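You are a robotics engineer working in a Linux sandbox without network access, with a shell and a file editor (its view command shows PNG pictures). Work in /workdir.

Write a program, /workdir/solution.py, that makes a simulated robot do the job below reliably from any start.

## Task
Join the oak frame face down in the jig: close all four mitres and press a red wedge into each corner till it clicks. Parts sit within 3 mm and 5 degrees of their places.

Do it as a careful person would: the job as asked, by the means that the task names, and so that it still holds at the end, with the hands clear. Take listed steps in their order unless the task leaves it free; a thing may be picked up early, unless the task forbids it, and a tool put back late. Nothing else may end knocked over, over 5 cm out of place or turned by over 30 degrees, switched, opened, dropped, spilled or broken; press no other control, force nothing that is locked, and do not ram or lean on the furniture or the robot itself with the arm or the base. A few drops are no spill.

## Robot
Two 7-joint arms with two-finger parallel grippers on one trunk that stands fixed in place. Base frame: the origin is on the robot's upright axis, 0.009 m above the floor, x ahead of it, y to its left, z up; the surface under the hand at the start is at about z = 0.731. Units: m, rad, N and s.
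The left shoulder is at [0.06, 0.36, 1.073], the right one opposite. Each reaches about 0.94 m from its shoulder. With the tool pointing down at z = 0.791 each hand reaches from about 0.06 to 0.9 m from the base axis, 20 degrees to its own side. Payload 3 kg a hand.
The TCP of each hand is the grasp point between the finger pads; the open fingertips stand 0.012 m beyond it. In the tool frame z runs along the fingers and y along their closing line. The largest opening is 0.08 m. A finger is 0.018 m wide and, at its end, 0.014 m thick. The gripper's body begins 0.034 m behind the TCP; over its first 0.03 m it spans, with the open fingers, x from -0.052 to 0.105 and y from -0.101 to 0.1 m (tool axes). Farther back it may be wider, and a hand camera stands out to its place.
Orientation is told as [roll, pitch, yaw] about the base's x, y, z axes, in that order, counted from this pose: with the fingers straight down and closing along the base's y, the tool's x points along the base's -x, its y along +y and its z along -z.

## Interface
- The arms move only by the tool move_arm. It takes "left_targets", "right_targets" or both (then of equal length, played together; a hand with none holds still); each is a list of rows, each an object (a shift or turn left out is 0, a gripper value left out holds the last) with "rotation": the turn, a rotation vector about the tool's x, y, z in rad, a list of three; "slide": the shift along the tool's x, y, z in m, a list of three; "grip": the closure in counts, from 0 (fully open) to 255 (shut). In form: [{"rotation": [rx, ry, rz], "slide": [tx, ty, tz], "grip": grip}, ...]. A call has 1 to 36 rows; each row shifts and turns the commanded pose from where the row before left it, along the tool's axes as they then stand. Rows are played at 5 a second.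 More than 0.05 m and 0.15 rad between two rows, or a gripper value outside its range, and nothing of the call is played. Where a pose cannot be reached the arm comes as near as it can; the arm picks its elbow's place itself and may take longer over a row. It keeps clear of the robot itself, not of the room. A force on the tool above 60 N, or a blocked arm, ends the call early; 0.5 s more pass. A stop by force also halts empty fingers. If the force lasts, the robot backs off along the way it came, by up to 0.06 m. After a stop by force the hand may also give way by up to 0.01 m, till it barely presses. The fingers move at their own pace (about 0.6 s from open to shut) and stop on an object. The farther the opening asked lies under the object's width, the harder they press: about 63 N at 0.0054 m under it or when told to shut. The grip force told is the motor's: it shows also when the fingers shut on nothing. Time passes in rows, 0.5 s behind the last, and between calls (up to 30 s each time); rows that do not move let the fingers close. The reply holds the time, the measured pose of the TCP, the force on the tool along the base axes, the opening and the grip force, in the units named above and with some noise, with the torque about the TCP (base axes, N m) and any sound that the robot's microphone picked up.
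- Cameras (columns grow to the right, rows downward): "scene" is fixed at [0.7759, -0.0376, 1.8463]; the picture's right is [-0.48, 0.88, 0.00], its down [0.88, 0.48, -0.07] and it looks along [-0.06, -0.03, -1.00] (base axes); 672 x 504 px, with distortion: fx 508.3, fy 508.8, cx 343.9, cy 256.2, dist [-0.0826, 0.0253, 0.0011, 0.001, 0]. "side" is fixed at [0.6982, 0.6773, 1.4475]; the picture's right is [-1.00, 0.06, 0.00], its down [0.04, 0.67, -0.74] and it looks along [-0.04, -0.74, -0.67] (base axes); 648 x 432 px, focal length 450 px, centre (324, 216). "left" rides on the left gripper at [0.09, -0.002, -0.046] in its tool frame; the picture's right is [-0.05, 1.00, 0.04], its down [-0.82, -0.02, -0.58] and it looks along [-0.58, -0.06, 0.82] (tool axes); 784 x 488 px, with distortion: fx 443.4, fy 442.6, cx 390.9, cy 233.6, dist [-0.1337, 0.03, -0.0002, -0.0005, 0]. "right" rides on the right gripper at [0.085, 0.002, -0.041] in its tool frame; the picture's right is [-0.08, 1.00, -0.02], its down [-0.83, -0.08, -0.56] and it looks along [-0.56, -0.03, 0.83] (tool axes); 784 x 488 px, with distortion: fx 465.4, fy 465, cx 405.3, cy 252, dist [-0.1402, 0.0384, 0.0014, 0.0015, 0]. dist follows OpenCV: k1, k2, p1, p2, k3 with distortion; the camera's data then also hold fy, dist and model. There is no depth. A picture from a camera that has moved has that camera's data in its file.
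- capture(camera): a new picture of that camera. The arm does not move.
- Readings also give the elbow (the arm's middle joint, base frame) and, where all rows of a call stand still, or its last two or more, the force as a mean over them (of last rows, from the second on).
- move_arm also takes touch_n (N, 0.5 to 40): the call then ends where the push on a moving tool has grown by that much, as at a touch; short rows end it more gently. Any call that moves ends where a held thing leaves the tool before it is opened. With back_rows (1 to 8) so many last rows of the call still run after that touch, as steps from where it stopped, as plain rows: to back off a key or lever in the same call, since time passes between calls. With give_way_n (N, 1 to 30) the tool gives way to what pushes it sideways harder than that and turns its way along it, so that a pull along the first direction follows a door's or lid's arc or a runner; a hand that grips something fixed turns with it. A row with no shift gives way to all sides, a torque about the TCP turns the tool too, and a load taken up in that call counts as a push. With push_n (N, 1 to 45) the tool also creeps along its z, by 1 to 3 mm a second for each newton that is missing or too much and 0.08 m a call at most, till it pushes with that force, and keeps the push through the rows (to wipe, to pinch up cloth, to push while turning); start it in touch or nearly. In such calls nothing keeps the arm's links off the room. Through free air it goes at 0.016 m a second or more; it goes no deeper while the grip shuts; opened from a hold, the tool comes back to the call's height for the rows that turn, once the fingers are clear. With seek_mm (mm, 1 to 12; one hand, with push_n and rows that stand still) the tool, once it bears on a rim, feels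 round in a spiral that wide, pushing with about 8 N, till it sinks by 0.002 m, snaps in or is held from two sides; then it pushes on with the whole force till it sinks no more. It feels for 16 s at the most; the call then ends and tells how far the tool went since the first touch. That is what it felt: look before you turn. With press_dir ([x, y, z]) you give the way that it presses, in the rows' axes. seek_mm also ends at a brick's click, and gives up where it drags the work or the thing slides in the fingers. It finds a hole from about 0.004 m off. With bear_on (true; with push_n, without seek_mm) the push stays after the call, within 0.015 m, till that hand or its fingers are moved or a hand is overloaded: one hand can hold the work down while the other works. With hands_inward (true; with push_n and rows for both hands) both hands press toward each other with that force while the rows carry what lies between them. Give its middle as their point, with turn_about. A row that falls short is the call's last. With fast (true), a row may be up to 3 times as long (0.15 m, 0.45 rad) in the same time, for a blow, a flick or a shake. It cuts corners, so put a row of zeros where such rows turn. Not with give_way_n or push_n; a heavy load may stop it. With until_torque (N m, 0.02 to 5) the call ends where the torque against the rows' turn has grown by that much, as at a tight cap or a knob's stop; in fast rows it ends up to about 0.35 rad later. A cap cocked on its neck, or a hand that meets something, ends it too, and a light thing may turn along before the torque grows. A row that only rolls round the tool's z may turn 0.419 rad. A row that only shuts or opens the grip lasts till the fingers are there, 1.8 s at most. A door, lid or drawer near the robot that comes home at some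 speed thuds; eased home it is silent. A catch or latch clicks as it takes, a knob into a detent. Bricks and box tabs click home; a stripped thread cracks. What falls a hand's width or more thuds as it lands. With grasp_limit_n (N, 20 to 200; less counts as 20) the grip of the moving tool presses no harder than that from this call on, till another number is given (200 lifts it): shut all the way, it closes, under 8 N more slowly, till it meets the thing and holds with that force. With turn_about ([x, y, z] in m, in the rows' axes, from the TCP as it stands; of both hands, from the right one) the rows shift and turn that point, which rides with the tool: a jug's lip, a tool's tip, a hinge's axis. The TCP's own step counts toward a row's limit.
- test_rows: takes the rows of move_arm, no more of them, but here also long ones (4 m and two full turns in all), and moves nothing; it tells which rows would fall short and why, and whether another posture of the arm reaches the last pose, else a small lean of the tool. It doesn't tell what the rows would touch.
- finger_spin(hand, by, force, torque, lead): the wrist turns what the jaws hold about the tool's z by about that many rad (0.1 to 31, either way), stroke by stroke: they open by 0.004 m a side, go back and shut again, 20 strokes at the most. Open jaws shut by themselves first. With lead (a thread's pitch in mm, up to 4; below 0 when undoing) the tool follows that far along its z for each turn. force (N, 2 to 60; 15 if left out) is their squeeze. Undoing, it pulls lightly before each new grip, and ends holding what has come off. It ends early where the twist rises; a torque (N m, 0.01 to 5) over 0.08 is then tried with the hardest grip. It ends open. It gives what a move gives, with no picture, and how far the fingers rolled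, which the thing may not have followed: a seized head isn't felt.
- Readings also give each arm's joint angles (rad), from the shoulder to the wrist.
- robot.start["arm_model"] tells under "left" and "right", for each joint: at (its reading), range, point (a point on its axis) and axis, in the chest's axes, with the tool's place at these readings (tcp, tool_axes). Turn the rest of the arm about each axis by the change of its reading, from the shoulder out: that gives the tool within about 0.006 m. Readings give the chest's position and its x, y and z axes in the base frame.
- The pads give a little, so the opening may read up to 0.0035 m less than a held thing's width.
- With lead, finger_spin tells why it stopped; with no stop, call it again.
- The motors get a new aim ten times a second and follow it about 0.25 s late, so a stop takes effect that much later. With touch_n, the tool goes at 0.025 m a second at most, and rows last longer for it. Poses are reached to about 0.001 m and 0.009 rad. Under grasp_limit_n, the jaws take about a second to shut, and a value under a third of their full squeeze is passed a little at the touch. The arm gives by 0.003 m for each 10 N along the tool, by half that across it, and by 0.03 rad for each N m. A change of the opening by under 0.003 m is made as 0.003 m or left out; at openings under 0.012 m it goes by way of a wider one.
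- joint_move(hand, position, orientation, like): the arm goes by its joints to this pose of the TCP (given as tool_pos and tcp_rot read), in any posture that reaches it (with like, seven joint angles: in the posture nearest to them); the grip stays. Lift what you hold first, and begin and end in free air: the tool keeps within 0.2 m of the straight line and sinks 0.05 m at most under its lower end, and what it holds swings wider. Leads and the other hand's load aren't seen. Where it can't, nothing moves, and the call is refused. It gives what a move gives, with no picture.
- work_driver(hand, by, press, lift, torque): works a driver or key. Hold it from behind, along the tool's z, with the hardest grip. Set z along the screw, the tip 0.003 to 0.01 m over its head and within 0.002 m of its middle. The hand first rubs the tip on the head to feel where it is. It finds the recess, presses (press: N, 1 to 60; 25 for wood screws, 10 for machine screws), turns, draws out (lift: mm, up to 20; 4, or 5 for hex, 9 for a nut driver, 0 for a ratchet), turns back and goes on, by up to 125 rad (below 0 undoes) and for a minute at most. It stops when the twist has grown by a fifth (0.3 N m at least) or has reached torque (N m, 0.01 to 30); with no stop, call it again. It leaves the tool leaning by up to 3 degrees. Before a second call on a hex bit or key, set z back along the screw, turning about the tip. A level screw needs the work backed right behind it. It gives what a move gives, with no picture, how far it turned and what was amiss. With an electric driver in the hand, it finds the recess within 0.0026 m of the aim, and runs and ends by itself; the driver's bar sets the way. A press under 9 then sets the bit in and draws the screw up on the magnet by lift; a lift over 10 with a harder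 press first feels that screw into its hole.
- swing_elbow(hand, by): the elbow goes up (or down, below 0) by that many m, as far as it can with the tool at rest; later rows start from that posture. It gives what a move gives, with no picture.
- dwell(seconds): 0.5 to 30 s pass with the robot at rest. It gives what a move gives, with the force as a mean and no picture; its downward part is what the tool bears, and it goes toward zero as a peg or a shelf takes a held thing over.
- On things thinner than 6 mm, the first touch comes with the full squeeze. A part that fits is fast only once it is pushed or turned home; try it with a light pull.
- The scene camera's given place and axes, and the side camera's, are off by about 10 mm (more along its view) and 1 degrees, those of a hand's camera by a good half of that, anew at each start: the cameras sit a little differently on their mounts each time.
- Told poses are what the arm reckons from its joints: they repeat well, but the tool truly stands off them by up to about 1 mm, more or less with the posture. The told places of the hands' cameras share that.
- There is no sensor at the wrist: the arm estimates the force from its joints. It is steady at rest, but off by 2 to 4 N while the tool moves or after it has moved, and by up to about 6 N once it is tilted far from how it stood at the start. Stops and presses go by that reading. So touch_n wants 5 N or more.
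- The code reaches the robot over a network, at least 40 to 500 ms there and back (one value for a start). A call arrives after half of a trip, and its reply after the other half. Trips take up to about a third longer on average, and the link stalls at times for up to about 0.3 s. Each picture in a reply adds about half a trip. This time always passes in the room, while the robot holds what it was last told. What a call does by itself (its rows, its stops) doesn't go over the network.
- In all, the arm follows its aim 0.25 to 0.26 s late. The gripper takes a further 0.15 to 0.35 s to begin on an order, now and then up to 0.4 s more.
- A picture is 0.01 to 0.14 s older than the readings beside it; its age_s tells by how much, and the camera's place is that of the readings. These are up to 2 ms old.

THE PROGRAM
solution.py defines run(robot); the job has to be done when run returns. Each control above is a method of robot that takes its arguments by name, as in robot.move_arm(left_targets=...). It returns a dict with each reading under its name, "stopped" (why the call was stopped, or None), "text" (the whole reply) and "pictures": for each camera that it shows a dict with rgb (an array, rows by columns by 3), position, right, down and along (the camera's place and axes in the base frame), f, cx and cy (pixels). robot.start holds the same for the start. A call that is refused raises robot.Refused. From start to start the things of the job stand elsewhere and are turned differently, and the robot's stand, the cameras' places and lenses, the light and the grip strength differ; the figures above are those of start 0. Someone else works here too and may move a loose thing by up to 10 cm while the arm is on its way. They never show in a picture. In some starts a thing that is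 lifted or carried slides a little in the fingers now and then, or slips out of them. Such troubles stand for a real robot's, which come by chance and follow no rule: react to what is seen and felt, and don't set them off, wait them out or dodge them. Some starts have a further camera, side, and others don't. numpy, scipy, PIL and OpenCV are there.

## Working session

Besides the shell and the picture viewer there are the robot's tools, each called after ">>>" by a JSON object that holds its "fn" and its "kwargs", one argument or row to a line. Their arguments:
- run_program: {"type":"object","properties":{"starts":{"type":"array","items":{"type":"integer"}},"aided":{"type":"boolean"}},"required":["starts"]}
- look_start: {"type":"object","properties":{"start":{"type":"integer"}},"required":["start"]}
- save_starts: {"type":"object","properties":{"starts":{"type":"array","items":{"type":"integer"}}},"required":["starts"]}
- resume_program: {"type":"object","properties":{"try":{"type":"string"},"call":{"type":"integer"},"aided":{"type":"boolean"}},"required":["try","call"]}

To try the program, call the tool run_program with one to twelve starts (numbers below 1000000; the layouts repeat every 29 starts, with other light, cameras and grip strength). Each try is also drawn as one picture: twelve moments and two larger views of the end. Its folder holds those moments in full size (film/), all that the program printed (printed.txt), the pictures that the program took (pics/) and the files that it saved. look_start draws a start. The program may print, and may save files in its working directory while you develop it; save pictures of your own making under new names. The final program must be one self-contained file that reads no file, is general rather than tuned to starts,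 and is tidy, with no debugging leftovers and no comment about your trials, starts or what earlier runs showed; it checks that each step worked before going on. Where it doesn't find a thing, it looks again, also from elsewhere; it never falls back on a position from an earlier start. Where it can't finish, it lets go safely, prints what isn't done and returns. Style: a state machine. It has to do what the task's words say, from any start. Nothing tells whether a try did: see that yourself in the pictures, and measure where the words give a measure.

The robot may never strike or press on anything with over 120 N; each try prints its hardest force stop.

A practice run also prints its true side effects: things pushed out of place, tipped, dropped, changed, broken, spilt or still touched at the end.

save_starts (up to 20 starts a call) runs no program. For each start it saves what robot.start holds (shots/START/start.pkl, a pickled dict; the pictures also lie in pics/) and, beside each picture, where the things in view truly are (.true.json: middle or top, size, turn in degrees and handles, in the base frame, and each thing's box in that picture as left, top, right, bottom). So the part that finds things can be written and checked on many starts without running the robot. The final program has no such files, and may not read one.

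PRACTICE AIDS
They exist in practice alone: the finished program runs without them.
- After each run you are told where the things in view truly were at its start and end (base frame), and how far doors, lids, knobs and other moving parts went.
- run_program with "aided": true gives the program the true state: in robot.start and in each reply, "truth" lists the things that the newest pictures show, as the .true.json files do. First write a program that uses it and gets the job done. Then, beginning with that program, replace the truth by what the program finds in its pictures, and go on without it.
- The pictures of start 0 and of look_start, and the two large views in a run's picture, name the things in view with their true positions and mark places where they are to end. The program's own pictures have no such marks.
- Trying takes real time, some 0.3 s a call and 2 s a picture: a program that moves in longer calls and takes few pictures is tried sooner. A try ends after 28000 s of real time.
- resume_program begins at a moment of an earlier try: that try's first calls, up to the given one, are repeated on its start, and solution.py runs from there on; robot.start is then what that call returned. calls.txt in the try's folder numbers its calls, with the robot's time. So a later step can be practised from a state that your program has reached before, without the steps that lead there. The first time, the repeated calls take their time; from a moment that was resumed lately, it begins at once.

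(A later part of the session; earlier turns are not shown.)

```bash
cd /workdir && cat src/50_plan.py
```

```text
# ---------------------------------------------------------------- planning

BOARD = 10 * MM
RABBET_WALL = np.array([0, -3.5, 11]) * MM
# For each quarter turn of a side: the point between the top edges of the faces to be gripped, and their distance.
CRESTS = [(RABBET_WALL, 29 * MM), (-14 * MM * Y, 22 * MM), (-11 * MM * Z, 36 * MM), (7 * MM * Y, 22 * MM)]
FLIP = Pose(R=turn(X * np.pi))
ON_EDGE = [turn(axis * np.pi / 2) for axis in (X, -X, Y, -Y)]
WAYS_UP = [np.eye(3)], ON_EDGE, [FLIP.R]  # how a wedge may lie: upright, a quarter turn from it, a half turn
LEANS = np.radians([0, 10, -10, 20, -20, 28, -28, 36, 39, 42, 48])
FINGERTIPS = box(np.linspace(-9, 9, 13), np.linspace(-14, 14, 15), np.linspace(-8, 12, 21)) * MM


@lru_cache
def hand_points(gap, margin):
    """Points on the gripper's skin in tool axes, the fingers grown sideways by a margin."""
    wide, deep = np.linspace(-1, 1, 9), np.linspace(0, 1, 8)
    finger = np.vstack([box(wide * (9 * MM + margin), gap / 2 + deep * (14.5 * MM + margin), (TIP, 4 * MM, -4 * MM)),
                        box(wide * (11 * MM + margin), gap / 2 + deep * (25 * MM + margin), [-12 * MM])])
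    body = box((-0.026, 0, 0.026), np.linspace(-0.104, 0.104, 21), [-0.032])
    fittings = [box([x], wide * 0.05, [z]) for x, z in ((-0.055, -0.042), (0.06, -0.04), (0.09, -0.04), (0.108, -0.054))]
    return np.vstack([finger, finger * [1, -1, 1], body, *fittings])


def fingertips_at(point, R):
    """The tool pose that has the lowest edge of the shut fingertips at a point."""
    edge = -9 * MM * np.sign(round(R[2, 0], 3))
    return Pose(point - R @ [edge, 0, TIP], R)


def quarter_turns(side):
    """By how many quarter turns a side is rolled from face down, and by what angle more."""
    roll = np.arctan2(-side.pose.R[2, 1], side.pose.R[2, 2])
    quarters = round(roll / (np.pi / 2))
    return quarters, roll - quarters * np.pi / 2


def side_grips(side):
    """Ways to hold a side from above, as cost, tool pose in its frame and width. Best with an end in sight.
    A side that leans far may be taken askew; the jaws then pull it straight."""
    quarters, excess = quarter_turns(side)
    crest, width = CRESTS[quarters]
    for askew, yaw, lean, shift, depth in itertools.product(
            (0, 0.25 * np.sign(excess)) if abs(excess) > 0.27 else (0,), (0, np.pi),
            (0, 0.14, -0.14, 0.28, -0.28, 0.43, -0.43), np.array([0, 15, -15, 30, -30, 48, -48]) * MM, (11, 7.5)):
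        R = attitude(yaw) @ turn(Y * lean)
        tip = (attitude(yaw)[:, 0] * shift - Z * depth * MM) * side.scale + Z * 9 * MM * abs(np.sin(lean))
        cost = 12 * abs(askew) + 5 * abs(lean) + abs(side.shape.half[0] - 0.075 - shift) / 0.05 + (11 - depth) / 3
        stance = Pose(crest * side.scale, turn(X * (quarters * np.pi / 2 + askew)))
        yield cost, stance @ Pose(tip - TIP * R[:, 2], R), width * side.scale


def can_share(first, second):
    """Whether two grips can hold a side at once: back to back, and farther apart unless the hands face each other."""
    tips, palms = ((first(Z * z) - second(Z * z))[0] * np.sign(first.R[0, 0]) for z in (TIP, -0.05))
    facing = first.R[:, 2] @ second.R[:, 2] < -0.6
    return first.R[0, 0] * second.R[0, 0] < 0 and tips > 0.05 and palms > (0.04 if facing else 0.11)


def wedge_grips(wedge):
    """Ways to hold a wedge by two upright faces, as cost, tool pose in its frame and width. Best by its ends."""
    down = -wedge.pose.R[2]
    for closing in (X, -X, Y, -Y, Z, -Z):
        if abs(closing @ down) > 0.3:
            continue
        along = unit(down - closing * (closing @ down))
        shifts = (0, 4, -4, 12.5, -12.5) if closing[1] and abs(down[2]) > 0.95 else (0, 4, -4)
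        for lean, short, shift in itertools.product(np.radians([0, 10, -10, 20, -20, 28, -28, 38, 46]),
                                                    (-1.3, 0, 1.5, 3.2), shifts):
            if lean and abs(shift) > 4:
                continue
            R = np.column_stack([np.cross(closing, along), closing, along]) @ turn(Y * lean)
            cost = 5 * abs(lean) + (short + 1.3) ** 2 / 6 + abs(shift) / 5 + 1 - abs(closing[0])
            yield cost, Pose(R @ [shift * MM, 0, -short * MM - TIP], R), 2 * abs(closing) @ wedge.half


def landings(part, pose, tilts=()):
    """Where to let go of a part so that it comes to lie at a pose, as cost and pose. Tilted, it settles by itself."""
    twins = [Pose(R=turn(Z * yaw)) for yaw in ((0, np.pi) if part.shape is WEDGE else (0,))]
    up, ways = pose.R[2].round(), []
    for tilt in (0 * X, *(tilt for tilt in tilts if not tilt @ up)):
        edge = part.half * (np.cross(unit(tilt), up) - up)
        ways += [(8 * np.sqrt(norm(tilt)), pose @ Pose(edge, turn(tilt)) @ Pose(-edge) @ twin) for twin in twins]
    return ways


class Ground:
    """The table's height and a map of where it is bare; anywhere else a board may lie on it."""

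    CELL = 1.5 * MM

    def __init__(self, height):
        self.height = height
        self.points = lattice(np.arange(0.2, 1.15, self.CELL), np.arange(-0.75, 0.75, self.CELL), [height + BOARD])[:, :, 0]
        self.votes = np.zeros(self.points.shape[:2])

    def add(self, view):
        colour, seen = view.from_above(self.points)
        wooden = np.sign(cv2.medianBlur(warmth(colour), 5) - view.arm.wood)
        self.votes += seen * wooden / norm(self.points - view.pose.p) ** 4

    def holds(self, points):
        cells = np.round((points[:, :2] - self.points[0, 0, :2]) / self.CELL).astype(int)
        covered = self.votes[tuple(np.clip(cells, 0, np.array(self.votes.shape) - 1).T)] <= 0
        return points[:, 2] < self.height + np.where(covered, BOARD, MM)


@dataclass(eq=False)
class Place:
    """Where a part belongs in the jig, the part that is there, whether it is home, and the tries to settle it."""
    shape: Shape
    middle: tuple
    yaw: float
    part: Thing = None
    home: bool = False
    tries: int = 0

    @property
    def upside_down(self):
        return self.part.pose.R[2, 2] < 0

    def pose(self, jig):
        return jig.pose @ Pose(np.array(self.middle) * MM * jig.scale, turn(Z * self.yaw))


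@dataclass
class Carry:
    """A plan: an arm takes a part with a grip, its fingers at these gaps before and after, and brings it to a goal.
    A goal in the air comes with the other arm's onward plan."""
    arm: Arm
    part: Thing
    grip: Pose
    width: float
    gaps: tuple
    goal: Pose
    onward: "Carry" = None


class Bench:
    """What is known of the table, the jig and the parts, and the ways in which the arms can get at them."""

    def __init__(self, arms, ground):
        self.arms, self.ground, self.jig = arms, ground, None
        self.seats = [Place(LONG, (0, -67, 11), 0), Place(LONG, (0, 67, 11), np.pi),
                      Place(SHORT, (92, 0, 11), np.pi / 2), Place(SHORT, (-92, 0, 11), -np.pi / 2)]
        self.pockets = [Place(WEDGE, (95 * x, 70 * y, 22), heading([x, -y])) for x in (1, -1) for y in (1, -1)]
        self.loose, self.laid_wedges, self.tried_grips = [], [], []

    def others(self, part=None):
        seated = [seat.part for seat in self.seats if seat.part]
        return [thing for thing in (self.jig, *self.loose, *seated) if thing is not part]

    def wedges(self):
        return [part for part in self.loose if part.shape is WEDGE] + [pocket.part for pocket in self.pockets if pocket.part]

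    def move_jig(self, jig):
        """Take a new measurement of the jig; what lies in it goes with it."""
        for place in self.seats + self.pockets:
            place.part = place.part and place.part.at(jig.pose @ self.jig.pose.inverse() @ place.part.pose)
        self.jig = jig

    def pocket_of(self, part):
        """The pocket in a closed mitre that a part has entered, or None."""
        for pocket in self.pockets if part.shape is WEDGE else ():
            mouth = pocket.pose(self.jig).p
            entered = norm((part.pose.p - mouth)[:2]) < 3 * MM and 1.5 * MM < mouth[2] - part.foot < 0.017
            if entered and all(seat.part for seat in self.next_to(pocket)):
                return pocket
        return None

    def next_to(self, place):
        """The two pockets at a seat's ends, or the two seats that meet at a pocket."""
        return [other for other in (self.seats if place in self.pockets else self.pockets)
                if np.dot(place.middle[:2], other.middle[:2]) > 0]

    def locked(self, seat):
        return any(pocket.home for pocket in self.next_to(seat))

    def distance(self, point):
        return min(norm(point - arm.shoulder) for arm in self.arms)

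    def riders(self, thing):
        """The loose parts that lie on a thing."""
        return [part for part in self.loose if part.foot > thing.foot + 4 * MM and thing.holds(part.edges - Z * 5 * MM).any()]

    def oriented(self, wedge):
        """A wedge looks the same either way up: take it to lie as it was laid there, or else the way that is handiest."""
        handiest = Z - 0.2 * unit(wedge.pose.p)
        top = next((pose.R[:, 2] for pose in reversed(self.laid_wedges) if norm(pose.p - wedge.pose.p) < 0.02), handiest)
        return wedge if wedge.pose.R[:, 2] @ top > 0 else wedge.at(wedge.pose @ FLIP)

    def missing(self, *shapes):
        """Whether a part of one of these shapes has still to be found."""
        empty = [place.shape for place in self.seats + self.pockets if not place.part]
        return any(empty.count(shape) > [part.shape for part in self.loose].count(shape) for shape in shapes)

    def free(self, points, part=None):
        return not any(thing.holds(points).any() for thing in (self.ground, *self.others(part)))

    def play(self, part, pose, grip, width):
        """The room that each finger has beside a part at a pose; 0 where the hand does not fit."""
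        for play in (5 * MM, 3.2 * MM, 2 * MM):
            points = (pose @ grip)(hand_points(width + 2 * play, play))
            if points[:, 2].min() > part.at(pose).foot + MM and self.free(points, part):
                return play
        return 0

    @staticmethod
    def strain(arm, tool, steepest=1.0):
        """How awkward a tool pose is for an arm; infinite out of reach, or if the tool leans more than that."""
        slack = arm.slack(tool) if -tool.R[2, 2] > np.cos(steepest) else -1
        return max(0, 1 - slack / 0.024) + 2 * max(0, -arm.side * tool.p[1]) if slack > 0 else np.inf

    def retries(self, tool):
        """How often a grip like this has been tried before."""
        return sum(norm(tool.p - old.p) < 0.01 and abs(tool.R[:, 1] @ old.R[:, 1]) > 0.9 for old in self.tried_grips)

    def holds_on(self, part):
        """The ways to take hold of a part where it lies, the best grips first, as cost, arm, grip, width and play."""
        grips = wedge_grips(part) if part.shape is WEDGE else side_grips(part)
        for cost, grip, width in sorted(grips, key=lambda grip: grip[0]):
            able = [arm for arm in self.arms if self.strain(arm, part.pose @ grip) < np.inf]
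            if able and (play := self.play(part, part.pose, grip, width)):
                yield from ((cost, arm, grip, width, play) for arm in able)

    def can_lift(self, part):
        return any(self.holds_on(part))

    def plan_carry(self, part, holds, goals, steepest=1.0):
        """The easiest way to bring a part to one of the goals, with the tool leaning no more than that; or None."""
        least, plan = np.inf, None
        for cost, arm, grip, width, before in itertools.takewhile(lambda hold: hold[0] < least, holds):
            tool = part.pose @ grip
            cost += 3 * self.retries(tool) + self.strain(arm, tool, steepest) + 7 * MM / before - 1.4
            for extra, goal in goals if cost < least else ():
                total = cost + extra + self.strain(arm, goal @ grip, steepest)
                after = self.play(part, goal, grip, width) if total < least else 0
                if after and (total := total + 7 * MM / after - 1.4) < least:
                    least, plan = total, Carry(arm, part, grip, width, (width + 2 * before, width + 2 * after), goal)
        return plan

    def plan_fit(self, part, place):
        """A way to bring a part to its place. A wedge is only started in its pocket; a far side may be rolled in."""
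        pose = place.pose(self.jig)
        if part.shape is WEDGE:
            started = pose.moved(Z * (part.half[2] - 3.5 * MM))
            return self.plan_carry(part, self.holds_on(part), landings(part, started), steepest=0.52)
        if self.free(part.at(pose.moved(Z * 3 * MM)).place(part.shape.points * [0.9, 0.8, 1]), part):
            tilts = [-X * tilt for tilt in (0.06, 0.12, 0.2, 0.28)]
            return self.plan_carry(part, self.holds_on(part), landings(part, pose, tilts))
        return None

    def spare_poses(self, part, count=32):
        """Poses on the bare table with room round them for a part, those between the arms first."""
        spots = box(self.jig.pose.p[0] + np.arange(-0.27, 0.1, 0.03), np.arange(-0.39, 0.4, 0.03), [self.ground.height])
        wide = np.maximum(part.half + 0.025, 0.045)
        area = box(np.arange(-wide[0], wide[0], 6 * MM), np.arange(-wide[1], wide[1], 6 * MM), [3 * MM])
        body = box(*[np.linspace(-0.11, 0.11, 15)] * 2, [0.02]) if part.shape is WEDGE else area[:0]
        spots = sorted(spots, key=lambda spot: norm(spot[:2] - (0.5, 0)) + 0.25 * (not self.free(spot + body, part)))
        poses = (Pose(spot, turn(Z * yaw)) for spot in spots for yaw in np.radians([90, -90, 0, 180, 45, -45, 135, -135]))
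        roomy = (pose for pose in poses if pose(area)[:, 0].min() > self.jig.pose.p[0] - 0.3 and self.free(pose(area), part))
        return list(itertools.islice(roomy, count))

    def plan_aside(self, part, place):
        """A way to lay a part on the bare table such that it can go on to a place."""
        if part.shape is WEDGE:
            return self.plan_righting(part, WAYS_UP)
        quarters, _ = quarter_turns(part)
        if quarters and (plan := self.plan_turning(part)):
            return plan
        holds, R = list(self.holds_on(part)), turn(-X * quarters * np.pi / 2)
        onward = (self.plan_turning,) if quarters else (self.plan_fit, place)
        for spot in self.spare_poses(part) if holds else ():
            pose = spot @ Pose(Z * (abs(R[2]) @ part.half), R)
            plan = self.plan_carry(part, holds, landings(part, pose))
            if plan and (place.shape is not part.shape or self.when_at(part, pose, *onward)):
                return plan
        return None

    def plan_turning(self, side):
        """A way to turn a side face down: one hand holds it out, the other takes it over and lays it aside."""
        goals = [(0.02 * rank, spot.moved(Z * side.half[2])) for rank, spot in enumerate(self.spare_poses(side))]
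        seconds = sorted(side_grips(side.at(Pose())), key=lambda grip: grip[0])
        holds = sorted(self.holds_on(side), key=lambda hold: (self.retries(side.pose @ hold[2]), hold[0] + 7 * MM / hold[4]))
        for (_, giver, grip, width, play), (_, second, second_width) in itertools.product(holds, seconds):
            taker = next(arm for arm in self.arms if arm is not giver)
            if can_share(grip, second) and (meeting := self.meeting_pose((giver, grip), (taker, second))):
                if onward := self.when_at(side, meeting, self.plan_carry, [(0, taker, second, second_width, 5 * MM)], goals, 2):
                    return Carry(giver, side, grip, width, (width + 2 * play, width + 0.02), meeting, onward)
        return None

    def meeting_pose(self, *holds):
        """A pose between the arms at which they can hold a part together with these grips; or None."""
        middle = [max(0.5, self.jig.pose.p[0] - 0.16), 0, self.ground.height + 0.17]
        across = unit(sum(-arm.side * grip.R[:, 2] for arm, grip in holds))
        along = unit(X - across * across[0])
        for spin in np.radians([0, 180, 30, -30, 150, -150, 60, -60, 120, -120, 90, -90]):
            pose = Pose(middle, turn(Y * spin) @ [along, across, np.cross(along, across)])
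            if all(arm.slack(pose @ grip) > 0.03 for arm, grip in holds):
                return pose
        return None

    def plan_righting(self, wedge, ways_up):
        """A way to lay a wedge on the bare table: upright, or else such that it can be tipped nearer to upright."""
        holds = list(self.holds_on(wedge))
        spots = self.spare_poses(wedge) if holds else ()
        tilts = [axis * tilt for axis in (X, -X, Y, -Y) for tilt in (0.2, 0.4)]
        for rank, attitudes in enumerate(ways_up):
            for spot, R in itertools.product(spots, [R for R in attitudes if R[2] @ wedge.pose.R[2] > -0.3]):
                pose = spot @ Pose(Z * (abs(R[2]) @ wedge.half), R)
                plan = self.plan_carry(wedge, holds, landings(wedge, pose, () if abs(R[2, 0]) > 0.5 else tilts))
                if plan and (rank == 0 or self.when_at(wedge, pose, self.plan_righting, ways_up[:rank])):
                    return plan
        return None

    @staticmethod
    def when_at(part, pose, question, *details):
        """The answer to a question about a part, were it at another pose."""
        true_pose, part.pose = part.pose, pose
        answer = question(part, *details)
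        part.pose = true_pose
        return answer

    def plan_touch(self, part, *points):
        """An arm and its poses that put the shut fingertips on these points of a part's upper face; or None."""
        arms = sorted(self.arms, key=lambda arm: norm(points[0] - arm.aim.p))
        for lean, arm in itertools.product(LEANS, arms):
            for yaw in yaw_and_lean(arm.aim.R)[0] + np.array(sorted(range(-11, 13), key=abs)) * np.pi / 12:
                poses = [fingertips_at(point, attitude(yaw) @ turn(Y * lean)) for point in points]
                if all(arm.slack(pose) > 4 * MM and self.free(pose(hand_points(0, 2 * MM)) + Z * 2 * MM, part)
                       for pose in poses):
                    return arm, poses
        return None

    def plan_push(self, part, shift, offset=np.zeros(3)):
        """An arm and its two poses that push a part by a shift, or a good stretch of it, with the shut fingertips."""
        way, square = unit(shift), np.radians([0, 180, 90, -90])
        marks = np.linspace(-4 * MM, norm(shift), 3 + int(norm(shift) / 0.008))
        for askew, height, lean, yaw in itertools.product((0, 0.25, -0.25, 0.5, -0.5), (0, 0.4 * part.half[2]), LEANS, square):
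            inside = fingertips_at(part.pose.p + offset + Z * height, attitude(heading(way) + yaw + askew) @ turn(Y * lean))
            back = 0.128
            for step in 0.064 / 2 ** np.arange(10):
                back += step if part.holds(inside(FINGERTIPS) - way * back).any() else -step
            for arm in self.arms:
                poses = list(itertools.takewhile(
                    lambda pose: arm.slack(pose, 0.14) > -5 * MM and self.free(pose(hand_points(0, 2 * MM)), part),
                    (inside.moved(way * (mark - back)) for mark in marks)))
                if poses and marks[len(poses) - 1] >= min(marks[-1], 0.012):
                    return arm, poses[0], poses[-1]
        return None

    def plan_shove(self, part):
        """A push that brings a part that cannot be gripped to where it can; or None."""
        turns = np.radians([90, -90, 0, 180, 60, -60, 120, -120, 30, -30, 150, -150])
        for share, bearing, distance in itertools.product((0, 0.5, -0.5), turns, (0.02, 0.04, 0.06, 0.09, 0.12, 0.16)):
            way, across, _ = turn(Z * (heading(part.pose.R[:, 0]) + bearing)).T
            clear = all(self.free(part.edges + Z * 3 * MM + way * t * distance, part) for t in np.linspace(0.2, 1.2, 12))
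            if clear and self.when_at(part, part.pose.moved(way * 0.8 * distance), self.can_lift):
                if push := self.plan_push(part, way * distance, across * share * np.ptp(part.corners @ across) / 2):
                    return push
        return None
```

```bash
cd /workdir && sed -n 1,300p src/60_job.py
```

```text
# ---------------------------------------------------------------- the job

ROUGH_TABLE = 0.74
HEADROOM = 0.062
HOVER = 0.055
MOST_SETBACKS, MOST_SEARCHES, MOST_STEPS = 16, 4, 70
CALIBRATION_VIEWS = [(-2.3, 0, 0.2), (-1.6, 0.3, 0.3), (-0.8, 0.6, 0.28), (-0.8, 0, 0.19), (0, 0.3, 0.34),
                     (0.8, 0.6, 0.19), (0.8, 0, 0.28), (1.6, 0.4, 0.3), (2.3, 0, 0.2)]  # roll, tilt, distance
PRESSES = (15, 24, 31, 37, 42, 47, 52, 56, 60, 66)
LOOKOUTS = [(0.04, 0.28), (0.18, 0.32), (-0.14, 0.32), (-0.16, 0.05), (0.16, 0.05), (0.04, 0.45)]  # from the jig


class Job:
    """The state machine. A state is a method that does one step, checks it and returns the next state."""

    def __init__(self, robot):
        self.robot = robot
        self.arms = [Arm(robot, "left"), Arm(robot, "right")]
        self.table = ROUGH_TABLE
        self.bench = self.rough_jig = self.focus = None
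        self.place = self.mouth = self.carry = self.push = None
        self.holding = False
        self.setbacks = self.searches = self.steps = 0

    def run(self):
        state = self.find_jig
        while state:
            log("==", state.__name__)  # DEV
            try:
                state = state()
            except (Setback, self.robot.Refused) as trouble:
                print(f"{state.__name__}: {trouble}")
                log("!!", trouble)  # DEV
                self.setbacks += 1
                state = None if state == self.leave else self.recover if self.setbacks < MOST_SETBACKS else self.leave
        undone = self.undone()
        print("Not done: " + "; ".join(undone) if undone else "The frame is joined and all four wedges are home.")

    def undone(self):
        if not self.bench:
            return ["the jig was not found, so nothing was joined"]
        return [f"the {place.shape.name} at {place.middle[:2]} mm in the jig"
                for place in self.bench.seats + self.bench.pockets if not place.home]

    # ---- moving and looking

    def go(self, arm, goal):
        """Bring a hand to a pose or above it, with the other arm out of the way."""
        for other in self.arms:
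            if other is not arm:
                self.cross(other, other.rest)
        self.cross(arm, goal)

    def cross(self, arm, goal):
        """Travel just high enough for the hand and its load to clear what lies on the table."""
        points = hand_points(OPEN, 0)
        if self.holding and arm is self.carry.arm:
            points = np.vstack([points, self.carry.part.at(self.carry.grip.inverse()).corners])
        level = self.table + HEADROOM - min((points @ pose.R[2]).min() for pose in [arm.aim, *arm.path(goal, 0.05, 0.2)])
        if arm.aim.p[2] < level - 2 * MM and not arm.move(arm.aim.moved(Z * (level - arm.aim.p[2]))):
            raise Setback(f"the {arm.name} hand could not rise")
        arm.travel(goal.moved(Z * max(0, level - goal.p[2])))

    def look_at(self, target, distance, base=0.0, along=None, arms=None):
        """Pictures of a target from above: one, or two from places a base apart. None if no hand gets there."""
        def awkwardness(choice):
            arm, pose = choice
            camera = pose.R @ arm.mount.R
            askew = 0 if along is None else 1 - abs(camera[:, 0] @ along)
            roll = abs(arm.posture(pose)[2] - arm.posture(arm.aim)[2])
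            return 2 * np.arccos(-camera[2, 2]) + 2 * askew + 0.15 * roll + norm(pose.p - arm.aim.p)

        choices = [(arm, arm.viewpoint(target, distance, yaw, tilt)) for arm in arms or self.arms
                   for yaw in np.arange(16) * np.pi / 8 for tilt in (-0.1, 0.2, 0.5, 0.8)]
        for arm, pose in sorted(choices, key=awkwardness):
            step = pose.R @ arm.mount.R @ [0.45, 0.22, 0] * base
            poses = [pose.moved(step), pose.moved(-step)] if base else [pose]
            if all(arm.slack(pose) > 0.012 and pose.p[2] > self.table + HEADROOM + TIP for pose in poses):
                return [self.look_from(arm, pose) for pose in poses]
        return []

    def look_from(self, arm, pose):
        self.go(arm, pose)
        view = arm.look()
        if self.bench:
            self.bench.ground.add(view)
        return view

    def lower(self, arm, *poses):
        """Come down through poses, the last part of the way by touch. Gives how far above the last one it ended."""
        if not arm.move(Pose([*poses[0].p[:2], poses[-1].p[2] + 0.026], poses[0].R)):
            raise Setback(f"the {arm.name} hand stopped on its way down")
        arm.move(*poses, step=2.5 * MM, touch_n=8)
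        log("   lowered", (arm.tool.p - poses[-1].p) * 1000, np.degrees(rotvec(arm.tool.R @ poses[-1].R.T)))  # DEV
        return arm.tool.p[2] - poses[-1].p[2]

    def take_hold(self, carry, tool):
        """Shut the fingers on a part, for which they were to be at a tool pose."""
        arm, closing = carry.arm, carry.grip.R[:, 1]
        carry.grip = carry.grip.moved(carry.grip.R @ (tool.local(arm.tool.p) * (X + Z)), np.cross(closing, nearest_axis(closing)))
        arm.grip(0)
        if not -4.5 * MM < arm.gap - carry.width < 1.5 * MM:
            arm.grip(max(carry.gaps[0], arm.gap + 5 * MM))
            arm.move(arm.aim @ Pose(-Z * 0.03), step=0.01)
            raise Setback(f"the fingers missed the {carry.part.shape.name}")
        self.carry, self.holding = carry, True

    def ease_out(self):
        arm = self.carry.arm
        arm.move(arm.aim.moved(Z * 0.024), step=2.5 * MM, touch_n=15)

    def let_go(self):
        arm = self.carry.arm
        arm.grip(self.carry.gaps[1])
        self.holding = False
        arm.move(arm.aim.moved(Z * 0.03), step=0.01)

    def point_at(self, part, *points):
        """Bring shut fingertips above the first of some points on a part. Gives the arm and its pose for each."""
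        touch = self.bench.plan_touch(part, *points)
        if not touch:
            raise Setback(f"no hand can press on the {part.shape.name}")
        arm, poses = touch
        if arm.aim.differs(poses[0], 0.06, 0.2):
            self.go(arm, poses[0])
        arm.move(poses[0].moved(Z * 0.022), gap=0, rest=2)
        return arm, *poses

    def press(self, part, point, forces):
        """Press on a part with one force after another, easing off any pull to the side. True if it clicked."""
        arm, pose = self.point_at(part, point)
        clicks, idle = arm.clicks, arm.force
        arm.move(pose.moved(-Z * 0.012), step=2 * MM, touch_n=8)
        for force in forces:
            if arm.clicks > clicks or not arm.move(arm.aim.moved((arm.force - idle - Z * force) * GIVE), step=1.5 * MM, rest=2):
                break
            log("   press", force, (arm.tool.p - pose.p) * 1000, arm.force - idle, arm.clicks - clicks)  # DEV
        arm.move(arm.tool, pose.moved(Z * 0.03), step=0.008)
        return arm.clicks > clicks

    def stands_proud(self, pocket):
        """Feel, lightly, whether the wedge in a pocket rests on its catch, a little above the wood beside it."""
        bench = self.bench
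        mouth = pocket.pose(bench.jig).p
        wall = min((seat.part.place(RABBET_WALL) for seat in bench.next_to(pocket)), key=bench.distance)
        arm, on_wood, on_wedge = self.point_at(pocket.part, mouth + unit(wall - mouth) * 0.032, mouth)
        clicks = arm.clicks
        arm.move(on_wood.moved(-Z * 0.012), step=2 * MM, touch_n=8)
        arm.move(arm.tool.moved(-Z * 2 * MM), rest=2)
        wood = arm.tool.p[2]
        arm.move(on_wood.moved(Z * 0.016), on_wedge.moved(Z * 0.016), step=0.01, rest=1)
        arm.move(Pose([*on_wedge.p[:2], wood - 1.3 * MM], on_wedge.R), step=1.5 * MM, rest=2, touch_n=10)
        height = arm.tool.p[2] - wood
        log("   proud %.1f wood %.1f" % (height * 1000, (wood - on_wood.p[2]) * 1000))  # DEV
        arm.move(on_wedge.moved(Z * 0.03), step=0.01)
        pocket.home = arm.clicks > clicks
        return height > 0.5 * MM

    def nudge(self, arm, start, end):
        """Push with the shut fingertips from one pose to another, stopping at anything that resists."""
        self.go(arm, start)
        arm.grip(0)
        if self.lower(arm, start) < 2 * MM:
            arm.move(end, step=2.5 * MM, touch_n=9)
            log("   nudged", (arm.tool.p - end.p) * 1000, (end.p - start.p) * 1000)  # DEV
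        back = arm.aim.moved(unit(start.p - end.p) * 3 * MM)
        arm.move(back, back.moved(Z * 0.04), step=0.01)

    # ---- measuring

    def parts_near(self, spot, along=None, arms=None):
        """From close by: the sides that lie along a line through a spot or, with no line, the wedge there."""
        scale = self.bench.jig.scale
        if along is None:
            views = self.look_at(spot, 0.17, 0.08, arms=arms) or self.look_at(spot, 0.26, 0.1, arms=arms)
            return [wedge] if views and (wedge := find_wedge(views, spot, scale)) else []
        views = self.look_at(spot, 0.27, 0.1, along, arms)
        sides = find_sides(views, self.table, np.clip(spot[2] - 0.014 - self.table, 0, 0.025), scale)
        sides = [side for side in sides if evidence(side) > 40
                 and np.mean([view.shows(view.project(side.edges)) for view in views]) > (0.7 if norm(side.pose.p - spot) < 0.025 else 0.9)]
        return sides + [wedge for side in sides for wedge in wedges_in(side)]

    def adopt(self, parts):
        """Take note of parts that are new: as loose, or as started in a pocket."""
        bench = self.bench
        for part in parts:
            part = bench.oriented(part) if part.shape is WEDGE else part
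            if pocket := bench.pocket_of(part):
                pocket.part = pocket.part or part
            elif not any(overlap(part, other) for other in bench.others(bench.jig)):
                log("   adopt", desc(part), terr(part))  # DEV
                bench.loose.append(part)

    def measure_jig(self, arms=None):
        """Fit the jig anew and see which of its seats have a side in them. Sides that a wedge locks stay as they are."""
        bench = self.bench
        views = self.look_at(bench.jig.pose.p, 0.32, 0.13, bench.jig.pose.R[:, 0], arms)
        if not views:
            raise Setback("no hand can look at the jig")
        jig = fit(bench.jig, views, spread(2, 2, 0.05, 1), bench.others(bench.jig))
        log("   jig", desc(jig), terr(jig))  # DEV
        if jig.support < 0.35:
            jig = find_jig(views, self.table, MM)
        if jig is None:
            self.rough_jig = None
            raise Setback("the jig is not where it was")
        bench.move_jig(jig)
        for seat in itertools.filterfalse(bench.locked, bench.seats):
            self.measure_seat(seat)

    def measure_seat(self, seat):
        """See in the jig's latest views whether a side is home in a seat, or nearly so."""
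        bench, views = self.bench, self.bench.jig.views
        due = Thing(seat.shape, seat.pose(bench.jig), bench.jig.scale)
        side = fit(due, views, spread(0.7, 0.3, 0.01, 0.4), bench.others(seat.part), search=False)
        askew = fit(due, views, spread(2, 4, 1.5, 1), bench.others(seat.part))
        gain = askew.support - side.support  # DEV
        side = askew if askew.support > side.support + 0.14 else side
        there, offsets = is_oak(side), side.corners - due.corners
        if there:  # DEV
            log("   seat", desc(side.at(due.pose.inverse() @ side.pose)), norm(offsets).max() * 1000, gain)  # DEV
        seat.home = there and norm(offsets).max() < 1.8 * MM
        near = there and norm(offsets).max() < 0.012 and (offsets @ due.pose.R[:, 1]).min() > -3 * MM
        seat.part = due if seat.home else side if near and seat.tries < 2 else None
        if seat.part:
            bench.loose = [part for part in bench.loose if not overlap(part, side)]
        for pocket in () if seat.part else bench.next_to(seat):
            pocket.part = None

    def measure_pocket(self, arm):
        """Fit the mouth of the pocket that is to be filled, from close by."""
        due = Thing(POCKET, self.place.pose(self.bench.jig), self.bench.jig.scale)
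        views = self.look_at(due.pose.p, 0.16, 0.08, arms=[arm])
        self.mouth = fit(due, views, spread(0.8, 0.5, 0.01, 0.5)) if views else due
        log("   pocket", desc(self.mouth.at(due.pose.inverse() @ self.mouth.pose)))  # DEV
        if self.mouth.support < 0.35:
            raise Setback("the pocket is not where it should be")

    def update_grip(self, view):
        """See whether the load has slid in the fingers, and allow for it."""
        carry = self.carry
        held, view = carry.part.at(carry.grip.inverse()), view.within(carry.arm.tool)
        seen = fit(held, [view], spread(3, 2, 3, 0.3) * [1, 0.1, 1, 0.1, 1, 1, 0])
        slid = held.at(held.pose.moved((seen.pose.p - held.pose.p) * (X + Z), rotvec(seen.pose.R @ held.pose.R.T) * Y))
        log("   held %.2f" % seen.support, (seen.pose.p - held.pose.p) * 1000, np.degrees(rotvec(seen.pose.R @ held.pose.R.T)), terr(held.at(carry.arm.tool @ held.pose), carry.arm.tool.R))  # DEV
        if seen.support > 0.3 and norm(slid.corners - held.corners).max() > 1.2 * MM:
            carry.grip = slid.pose.inverse()
            log("   SLID")  # DEV

    # ---- states

    def find_jig(self):
        """Find the jig roughly: with the fixed cameras, else with those on the hands."""
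        for arm in self.arms:
            self.cross(arm, arm.rest)
        fixed = (View(self.robot.capture(camera=name)["pictures"][name])
                 for name in ("scene", "side") if name in self.robot.start["pictures"])
        moving = (view for x, y in itertools.product((0.7, 0.55), (0, 0.2, -0.2))
                  for view in self.look_at(np.array([x, y, self.table]), 0.42, along=Y))
        for view in itertools.chain(fixed, moving) if self.setbacks % 2 == 0 else moving:
            if jig := find_jig([view], self.table, 1.5 * MM):
                self.rough_jig, self.focus = jig.pose, jig.pose.p
                return self.fit_jig if self.bench else self.calibrate
        raise Setback("the jig is not in sight")

    def calibrate(self):
        """Settle how the cameras sit on the hands, and the table's height."""
        views, heights = [], []
        for arm in self.arms:
            middle = np.append(self.focus[:2] + (-0.15 - 0.02 * (self.setbacks % 3), 0.1 * arm.side), self.table)
            yaw = heading(middle - arm.shoulder) - arm.side * np.pi / 4
            poses = [arm.viewpoint(middle, distance, yaw + roll, tilt) for roll, tilt, distance in CALIBRATION_VIEWS]
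            own = [self.look_from(arm, pose) for pose in poses if arm.slack(pose) > 0]
            arm.correction, arm.wood, height = calibrate(own, middle)
            views += own
            heights.append(height)
        self.table = np.mean(heights)
        self.bench = Bench(self.arms, Ground(self.table))
        for view in views:
            self.bench.ground.add(view)
        return self.fit_jig

    def fit_jig(self):
        """Measure the jig's place and size from close by."""
        views = self.look_at(np.append(self.rough_jig.p[:2], self.table), 0.35, 0.13, self.rough_jig.R[:, 0])
        jig = views and find_jig(views, self.table, MM)
        if not jig:
            self.rough_jig = None
            raise Setback("the jig is not where it seemed to be")
        log("   jig", desc(jig), terr(jig))  # DEV
        self.bench.move_jig(jig)
        return self.survey

    def survey(self):
        """Look over the table, starting where the last trouble was, till every part is accounted for."""
        bench, height = self.bench, self.table + 7 * MM + 0.012 * (self.searches == 2)
        drift = turn(Z * 2.4 * self.setbacks) @ X * 0.03
        around = [bench.jig.pose.p + drift + (x, y * side, 0) for x, y in LOOKOUTS for side in (-1, 1)]
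        for target in [self.focus] * (self.steps > 0) + around:
            for view in self.look_at(np.append(target[:2], height), 0.4, along=Y) if bench.missing(LONG, SHORT, WEDGE) else ():
```

```bash
cd /workdir && sed -n 300,600p src/60_job.py
```

```text
            for view in self.look_at(np.append(target[:2], height), 0.4, along=Y) if bench.missing(LONG, SHORT, WEDGE) else ():
                for side in find_sides([view], self.table, height - self.table, bench.jig.scale) if bench.missing(LONG, SHORT) else ():
                    known = any(overlap(side, other) for other in bench.others(bench.jig))
                    if bench.missing(LONG, SHORT) and not known and evidence(side) > (10 if self.searches else 30):
                        self.adopt(self.parts_near(side.pose.p, side.pose.R[:, 0]))
                for blob in red_blobs(view, height + 8 * MM):
                    ray = view.hit(middle_of(blob), self.table + np.linspace(0, 0.05, 12)[:, None])
                    known = any(norm(ray - wedge.pose.p).min() < 0.01 for wedge in bench.wedges())
                    if bench.missing(WEDGE) and not known:
                        self.adopt(self.parts_near(ray[4]))
        return self.choose

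    def choose(self):
        """Decide on the next step. The sides come first. No wedge is pressed till all four rest on their catches,
        because one that is upside down sinks past its catch and only comes out with a side that is still free."""
        bench = self.bench
        self.steps += 1
        if self.steps > MOST_STEPS:
            return self.leave
        for self.place in bench.seats:
            if self.place.part and not self.place.home:
                return self.settle_side
        seats = [seat for seat in bench.seats if not seat.part]
        if not seats and (state := self.choose_way_out()):
            return state
        places = seats or [pocket for pocket in bench.pockets if not pocket.part]
        if places and self.searches < MOST_SEARCHES:
            if state := self.choose_part(places):
                self.searches = 0
                return state
            self.searches += 1
            bench.loose.clear()
            raise Setback(f"no {places[0].shape.name} is in sight and within reach")
        for self.place in () if seats else sorted(bench.pockets, key=lambda pocket: pocket.tries):
            if self.place.part and not self.place.home and not self.place.upside_down and self.place.tries < 5:
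                return self.press_wedge
        return self.check_frame

    def choose_way_out(self):
        """Plan to lift out a side that carries an upside-down wedge with it, and as few others as may be."""
        bench = self.bench
        for seat in sorted(bench.seats, key=lambda seat: sum(bool(pocket.part) for pocket in bench.next_to(seat))):
            pockets = [pocket for pocket in bench.next_to(seat) if pocket.part]
            if any(pocket.upside_down for pocket in pockets) and not bench.locked(seat):
                if carry := bench.plan_aside(seat.part, seat):
                    bench.laid_wedges += [carry.goal @ seat.part.pose.inverse() @ pocket.part.pose for pocket in pockets]
                    bench.loose.append(seat.part)
                    seat.part, seat.home = None, False
                    self.carry, self.place = carry, None
                    return self.pick
        return None

    def choose_part(self, places):
        """Plan to fill one of the places, the farthest first; failing that, to bring a part into a better position."""
        bench = self.bench
        places.sort(key=lambda place: -bench.distance(place.pose(bench.jig).p))
        parts = sorted(bench.loose, key=lambda part: (norm(part.pose.p - self.focus) > 0.03, bench.distance(part.pose.p)))
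        pairs = [(part, place) for place in (places if any(seat.home for seat in bench.seats) else places[:1])
                 for part in parts if part.shape is place.shape and not bench.riders(part)]
        awkward = [rider for part in parts for rider in bench.riders(part)]
        awkward += [part for part in parts if part.shape is places[0].shape and part.pose.R[2, 2] < (0.7 if part.shape is WEDGE else 0.965)]
        on_jig = [(part, places[0]) for part in bench.riders(bench.jig)]
        for planner, candidates in ((bench.plan_aside, [(part, places[0]) for part in awkward]),
                                    (bench.plan_fit, pairs), (bench.plan_aside, pairs + on_jig)):
            for part, place in candidates:
                if carry := planner(part, place):
                    self.carry, self.place = carry, place if planner == bench.plan_fit else None
                    return self.sight_place if self.place else self.pick
        for part in dict(pairs + on_jig):
            if not bench.can_lift(part) and (push := bench.plan_shove(part)):
                self.push = push
                bench.loose.remove(part)
                return self.shove
        return None

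    def sight_place(self):
        """Measure the place with the hand that is to fill it, so that the hand's own errors cancel."""
        carry, before = self.carry, self.place.pose(self.bench.jig)
        if carry.part.shape is WEDGE:
            self.measure_pocket(carry.arm)
        elif self.bench.jig.views[0].arm is not carry.arm:
            self.measure_jig([carry.arm])
        carry.goal = before.inverse() @ carry.goal
        return self.pick if carry.part in self.bench.loose and not self.place.part else self.choose

    def pick(self):
        bench, carry = self.bench, self.carry
        arm, part = carry.arm, carry.part
        log("   plan", arm.name, desc(part), "grip", carry.grip.p * 1000, np.degrees(yaw_and_lean(carry.grip.R)[1]), np.array(carry.gaps) * 1000, desc(part.at(carry.goal)))  # DEV
        bench.loose.remove(part)
        self.focus = part.pose.p
        views = part.views
        if not views or views[0].arm is not arm:
            views = self.look_at(part.pose.p, 0.17 + part.half[0], 0.09, part.pose.R[:, 0], [arm]) or views
        self.go(arm, (part.pose @ carry.grip).moved(Z * HOVER))
        arm.grip(carry.gaps[0])
        view = arm.look()
        carry.part = part = fit(part, [*views, view], spread(1, 1.5, 0.1, 0.5, 0.3 * MM / part.half[0]), bench.others())
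        log("   hover %.2f" % fit(part, [view], spread(0.3, 0.3, 0.3, 0.3), bench.others(), search=False).support, desc(part), terr(part))  # DEV
        if fit(part, [view], spread(0.3, 0.3, 0.3, 0.3), bench.others(), search=False).support < 0.33:
            raise Setback(f"the {part.shape.name} is not where it was")
        tool = part.pose @ carry.grip
        bench.tried_grips.append(tool)
        if self.lower(arm, tool.moved(unit(Z - tool.R[:, 1] * tool.R[2, 1]) * 0.015), tool) > 1.5 * MM:
            raise Setback(f"the fingers met something beside the {part.shape.name}")
        self.take_hold(carry, tool)
        if carry.onward:
            return self.hand_over
        if self.place is None:
            return self.lay_aside
        return self.start_wedge if part.shape is WEDGE else self.lay_side

    def bring(self, pose):
        """Carry the load to above a pose and see how it lies in the fingers."""
        carry = self.carry
        self.go(carry.arm, (pose @ carry.grip).moved(Z * 0.045))
        self.focus = pose.p
        view = carry.arm.look()
        if carry.arm.gap < carry.width - 5 * MM:
            raise Setback(f"the {carry.part.shape.name} slipped from the fingers")
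        if carry.part.shape is not WEDGE:
            self.update_grip(view)
        else:  # DEV
            log("   heldw", terr(carry.part.at(carry.arm.tool @ carry.grip.inverse()), carry.arm.tool.R))  # DEV
        return view

    def lay_side(self):
        """Lower a side into its seat, a little outside of it while it passes its neighbours' mitres."""
        bench, carry, seat = self.bench, self.carry, self.place
        goal = seat.pose(bench.jig) @ carry.goal
        way = np.array([(0, -4, 17.5), (0, 0.4, 16), (0, 0.4, 7), (0, 0, 0)]) * MM * bench.jig.scale
        for shift in (0, 1, -1.5, 2):
            self.bring(goal)
            arm, tool = carry.arm, goal @ carry.grip
            if self.lower(arm, *(tool.moved(goal.R @ (offset + X * shift * MM)) for offset in way)) < 0.012:
                break
        else:
            raise Setback(f"the {seat.shape.name} does not go into its seat")
        arm.grip(min(carry.gaps[1], carry.width + 4 * MM + 0.016 * abs(goal.R[2, 1])))
        self.holding = False
        flat = seat.pose(bench.jig)
        pad = np.sort(flat.local(tool(box((-9 * MM, 9 * MM), (-arm.gap / 2, arm.gap / 2), [TIP])))[:, 1])[2]
        arm.move(tool, tool.moved(-flat.R[:, 1] * (pad - 11 * MM * bench.jig.scale + 0.5 * MM)), step=2.5 * MM, touch_n=8)
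        log("   pushed", (arm.tool.p - tool.p) @ flat.R * 1000, pad * 1000 - 11 * bench.jig.scale + 0.5)  # DEV
        clear = Pose(arm.aim.p + flat.R @ [0, 2.5 * MM, 2 * MM], tool.R)
        arm.move(clear, clear.moved(Z * 0.043), step=0.008, gap=carry.gaps[1])
        seat.tries = 0
        self.measure_jig([arm])
        if not seat.part:
            raise Setback(f"the {seat.shape.name} does not lie true in its seat")
        return self.choose

    def settle_side(self):
        """Bring home a side that is nearly in its seat: press down its high end, or push it out against the bars."""
        bench, seat, side = self.bench, self.place, self.place.part
        flat = seat.pose(bench.jig)
        high = max(side.place(RABBET_WALL - Y * 5 * MM + np.outer((-0.6, 0.6), X) * side.shape.half), key=lambda end: end[2])
        self.focus = side.pose.p
        seat.tries += 1
        if flat.local(high)[2] > side.half[2] + 1.5 * MM:
            self.press(side, high, (15, 15))
        elif push := bench.plan_push(side, -flat.R[:, 1] * (abs(flat.local(side.pose.p)[1]) + 0.7 * MM)):
            self.nudge(*push)
        self.measure_jig()
        return self.survey

    def start_wedge(self):
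        """Set a wedge into the mouth of its pocket; if it lands on the rim, feel round for the mouth."""
        carry, arm = self.carry, self.carry.arm
        view = self.bring(self.mouth.pose @ carry.goal)
        mouth = fit(self.mouth, [*self.mouth.views, view], spread(0.5, 0.5, 0.01, 0.3), search=False)
        log("   mouth %.2f" % fit(mouth, [view], spread(0.3, 0.3, 0.1, 0.3), search=False).support, (mouth.pose.p - self.mouth.pose.p) * 1000)  # DEV
        if fit(mouth, [view], spread(0.3, 0.3, 0.1, 0.3), search=False).support < 0.2:
            raise Setback("the pocket is not where it was")
        tool = mouth.pose @ carry.goal @ carry.grip
        if self.lower(arm, tool) > 1.2 * MM:
            arm.move(rest=3, push_n=8, seek_mm=4, press_dir=(-tool.R[2]).tolist())
            log("   SEEK", (arm.tool.p - tool.p) * 1000)  # DEV
        if arm.tool.p[2] > tool.p[2] + 1.8 * MM:
            raise Setback("the wedge does not go into its pocket")
        self.let_go()
        self.place.part, self.place.tries = carry.part.at(mouth.pose.moved(-Z * carry.part.half[2])), 0
        return self.feel_wedge

    def feel_wedge(self):
        """Check that a started wedge rests on its catch. One that lies deeper is tried at once."""
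        return self.choose if self.stands_proud(self.place) or self.place.home else self.press_wedge

    def press_wedge(self):
        """Press a started wedge down with the shut fingertips, harder each time, till it clicks."""
        pocket, wedge = self.place, self.place.part
        self.focus = pocket.pose(self.bench.jig).p
        pocket.home = self.press(wedge, self.focus, PRESSES if pocket.tries else PRESSES[:-2])
        pocket.tries += 1
        if pocket.home:
            return self.choose
        if not is_red(wedge, self.look_at(self.focus, 0.2, 0.08)):
            pocket.part = None
        elif not self.stands_proud(pocket) and not pocket.home:
            pocket.part = wedge.at(wedge.pose @ FLIP)
            self.bench.laid_wedges.append(pocket.part.pose)
        raise Setback("a wedge did not click")

    def hand_over(self):
        """Pass a side that lay on its edge or face up to the other hand, which takes it by its back."""
        carry, onward = self.carry, self.carry.onward
        giver, taker = carry.arm, onward.arm
        self.ease_out()
        self.bring(carry.goal)
        tool = giver.tool @ carry.grip.inverse() @ onward.grip
        near = tool @ Pose(-Z * 0.03)
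        self.cross(taker, near.moved(Y * taker.side * 0.16))
        if not taker.move(near, gap=onward.gaps[0], rest=2) or giver.gap < carry.width - 5 * MM:
            raise Setback("the hands could not meet")
        taker.move(tool, step=2.5 * MM, touch_n=8)
        log("   met", tool.local(taker.tool.p) * 1000)  # DEV
        onward.part = onward.part.at(onward.goal)
        self.take_hold(onward, tool)
        giver.grip(carry.gaps[1])
        clear = giver.aim @ Pose(-Z * 0.04)
        giver.move(clear, clear.moved(Y * giver.side * 0.16))
        return self.lay_aside

    def lay_aside(self):
        """Ease the load out from where it lies and put it down on the bare table, to be taken up anew."""
        carry = self.carry
        self.ease_out()
        self.bring(carry.goal)
        self.lower(carry.arm, carry.goal @ carry.grip)
        self.let_go()
        if carry.part.shape is WEDGE:
            self.bench.laid_wedges.append(carry.goal)
            self.adopt(self.parts_near(carry.goal.p))
        else:
            self.adopt(self.parts_near(carry.goal.p, carry.goal.R[:, 0]))
            self.measure_jig()
        return self.survey

    def shove(self):
        """Push a part that cannot be gripped into the open."""
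        self.focus = self.push[-1].p
        self.nudge(*self.push)
        self.setbacks += 1
        return self.survey

    def check_frame(self):
        """A last look: four sides in their seats and a wedge in each corner."""
        bench = self.bench
        self.measure_jig()
        for pocket in bench.pockets:
            pocket.home = pocket.home and (is_red(pocket.part, bench.jig.views)
                                           or is_red(pocket.part, self.look_at(pocket.part.pose.p, 0.2, 0.08)))
        for seat in filter(bench.locked, bench.seats):
            self.measure_seat(seat)
        return self.leave

    def recover(self):
        """Put back what is held, lift the hands, and take stock again."""
        if self.holding:
            carry, self.focus = self.carry, self.carry.arm.tool.p
            carry.arm.grip(0)
            if carry.arm.gap > 4 * MM:
                self.bring(carry.part.pose)
                self.lower(carry.arm, carry.part.pose @ carry.grip)
            carry.gaps = carry.gaps[::-1]
            self.let_go()
        if not (self.rough_jig and self.bench and self.bench.jig):
            return self.find_jig
        self.measure_jig()
        return self.survey

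    def leave(self):
        """Set down what is still held and take both hands away."""
        if self.holding:
            arm = self.carry.arm
            arm.move(Pose([*arm.aim.p[:2], self.table + TIP], arm.aim.R), step=3 * MM, touch_n=8)
            self.let_go()
        for arm in sorted(self.arms, key=lambda arm: arm.aim.p[2]):
            self.cross(arm, arm.rest)
        return None


def run(robot):
    Job(robot).run()
```

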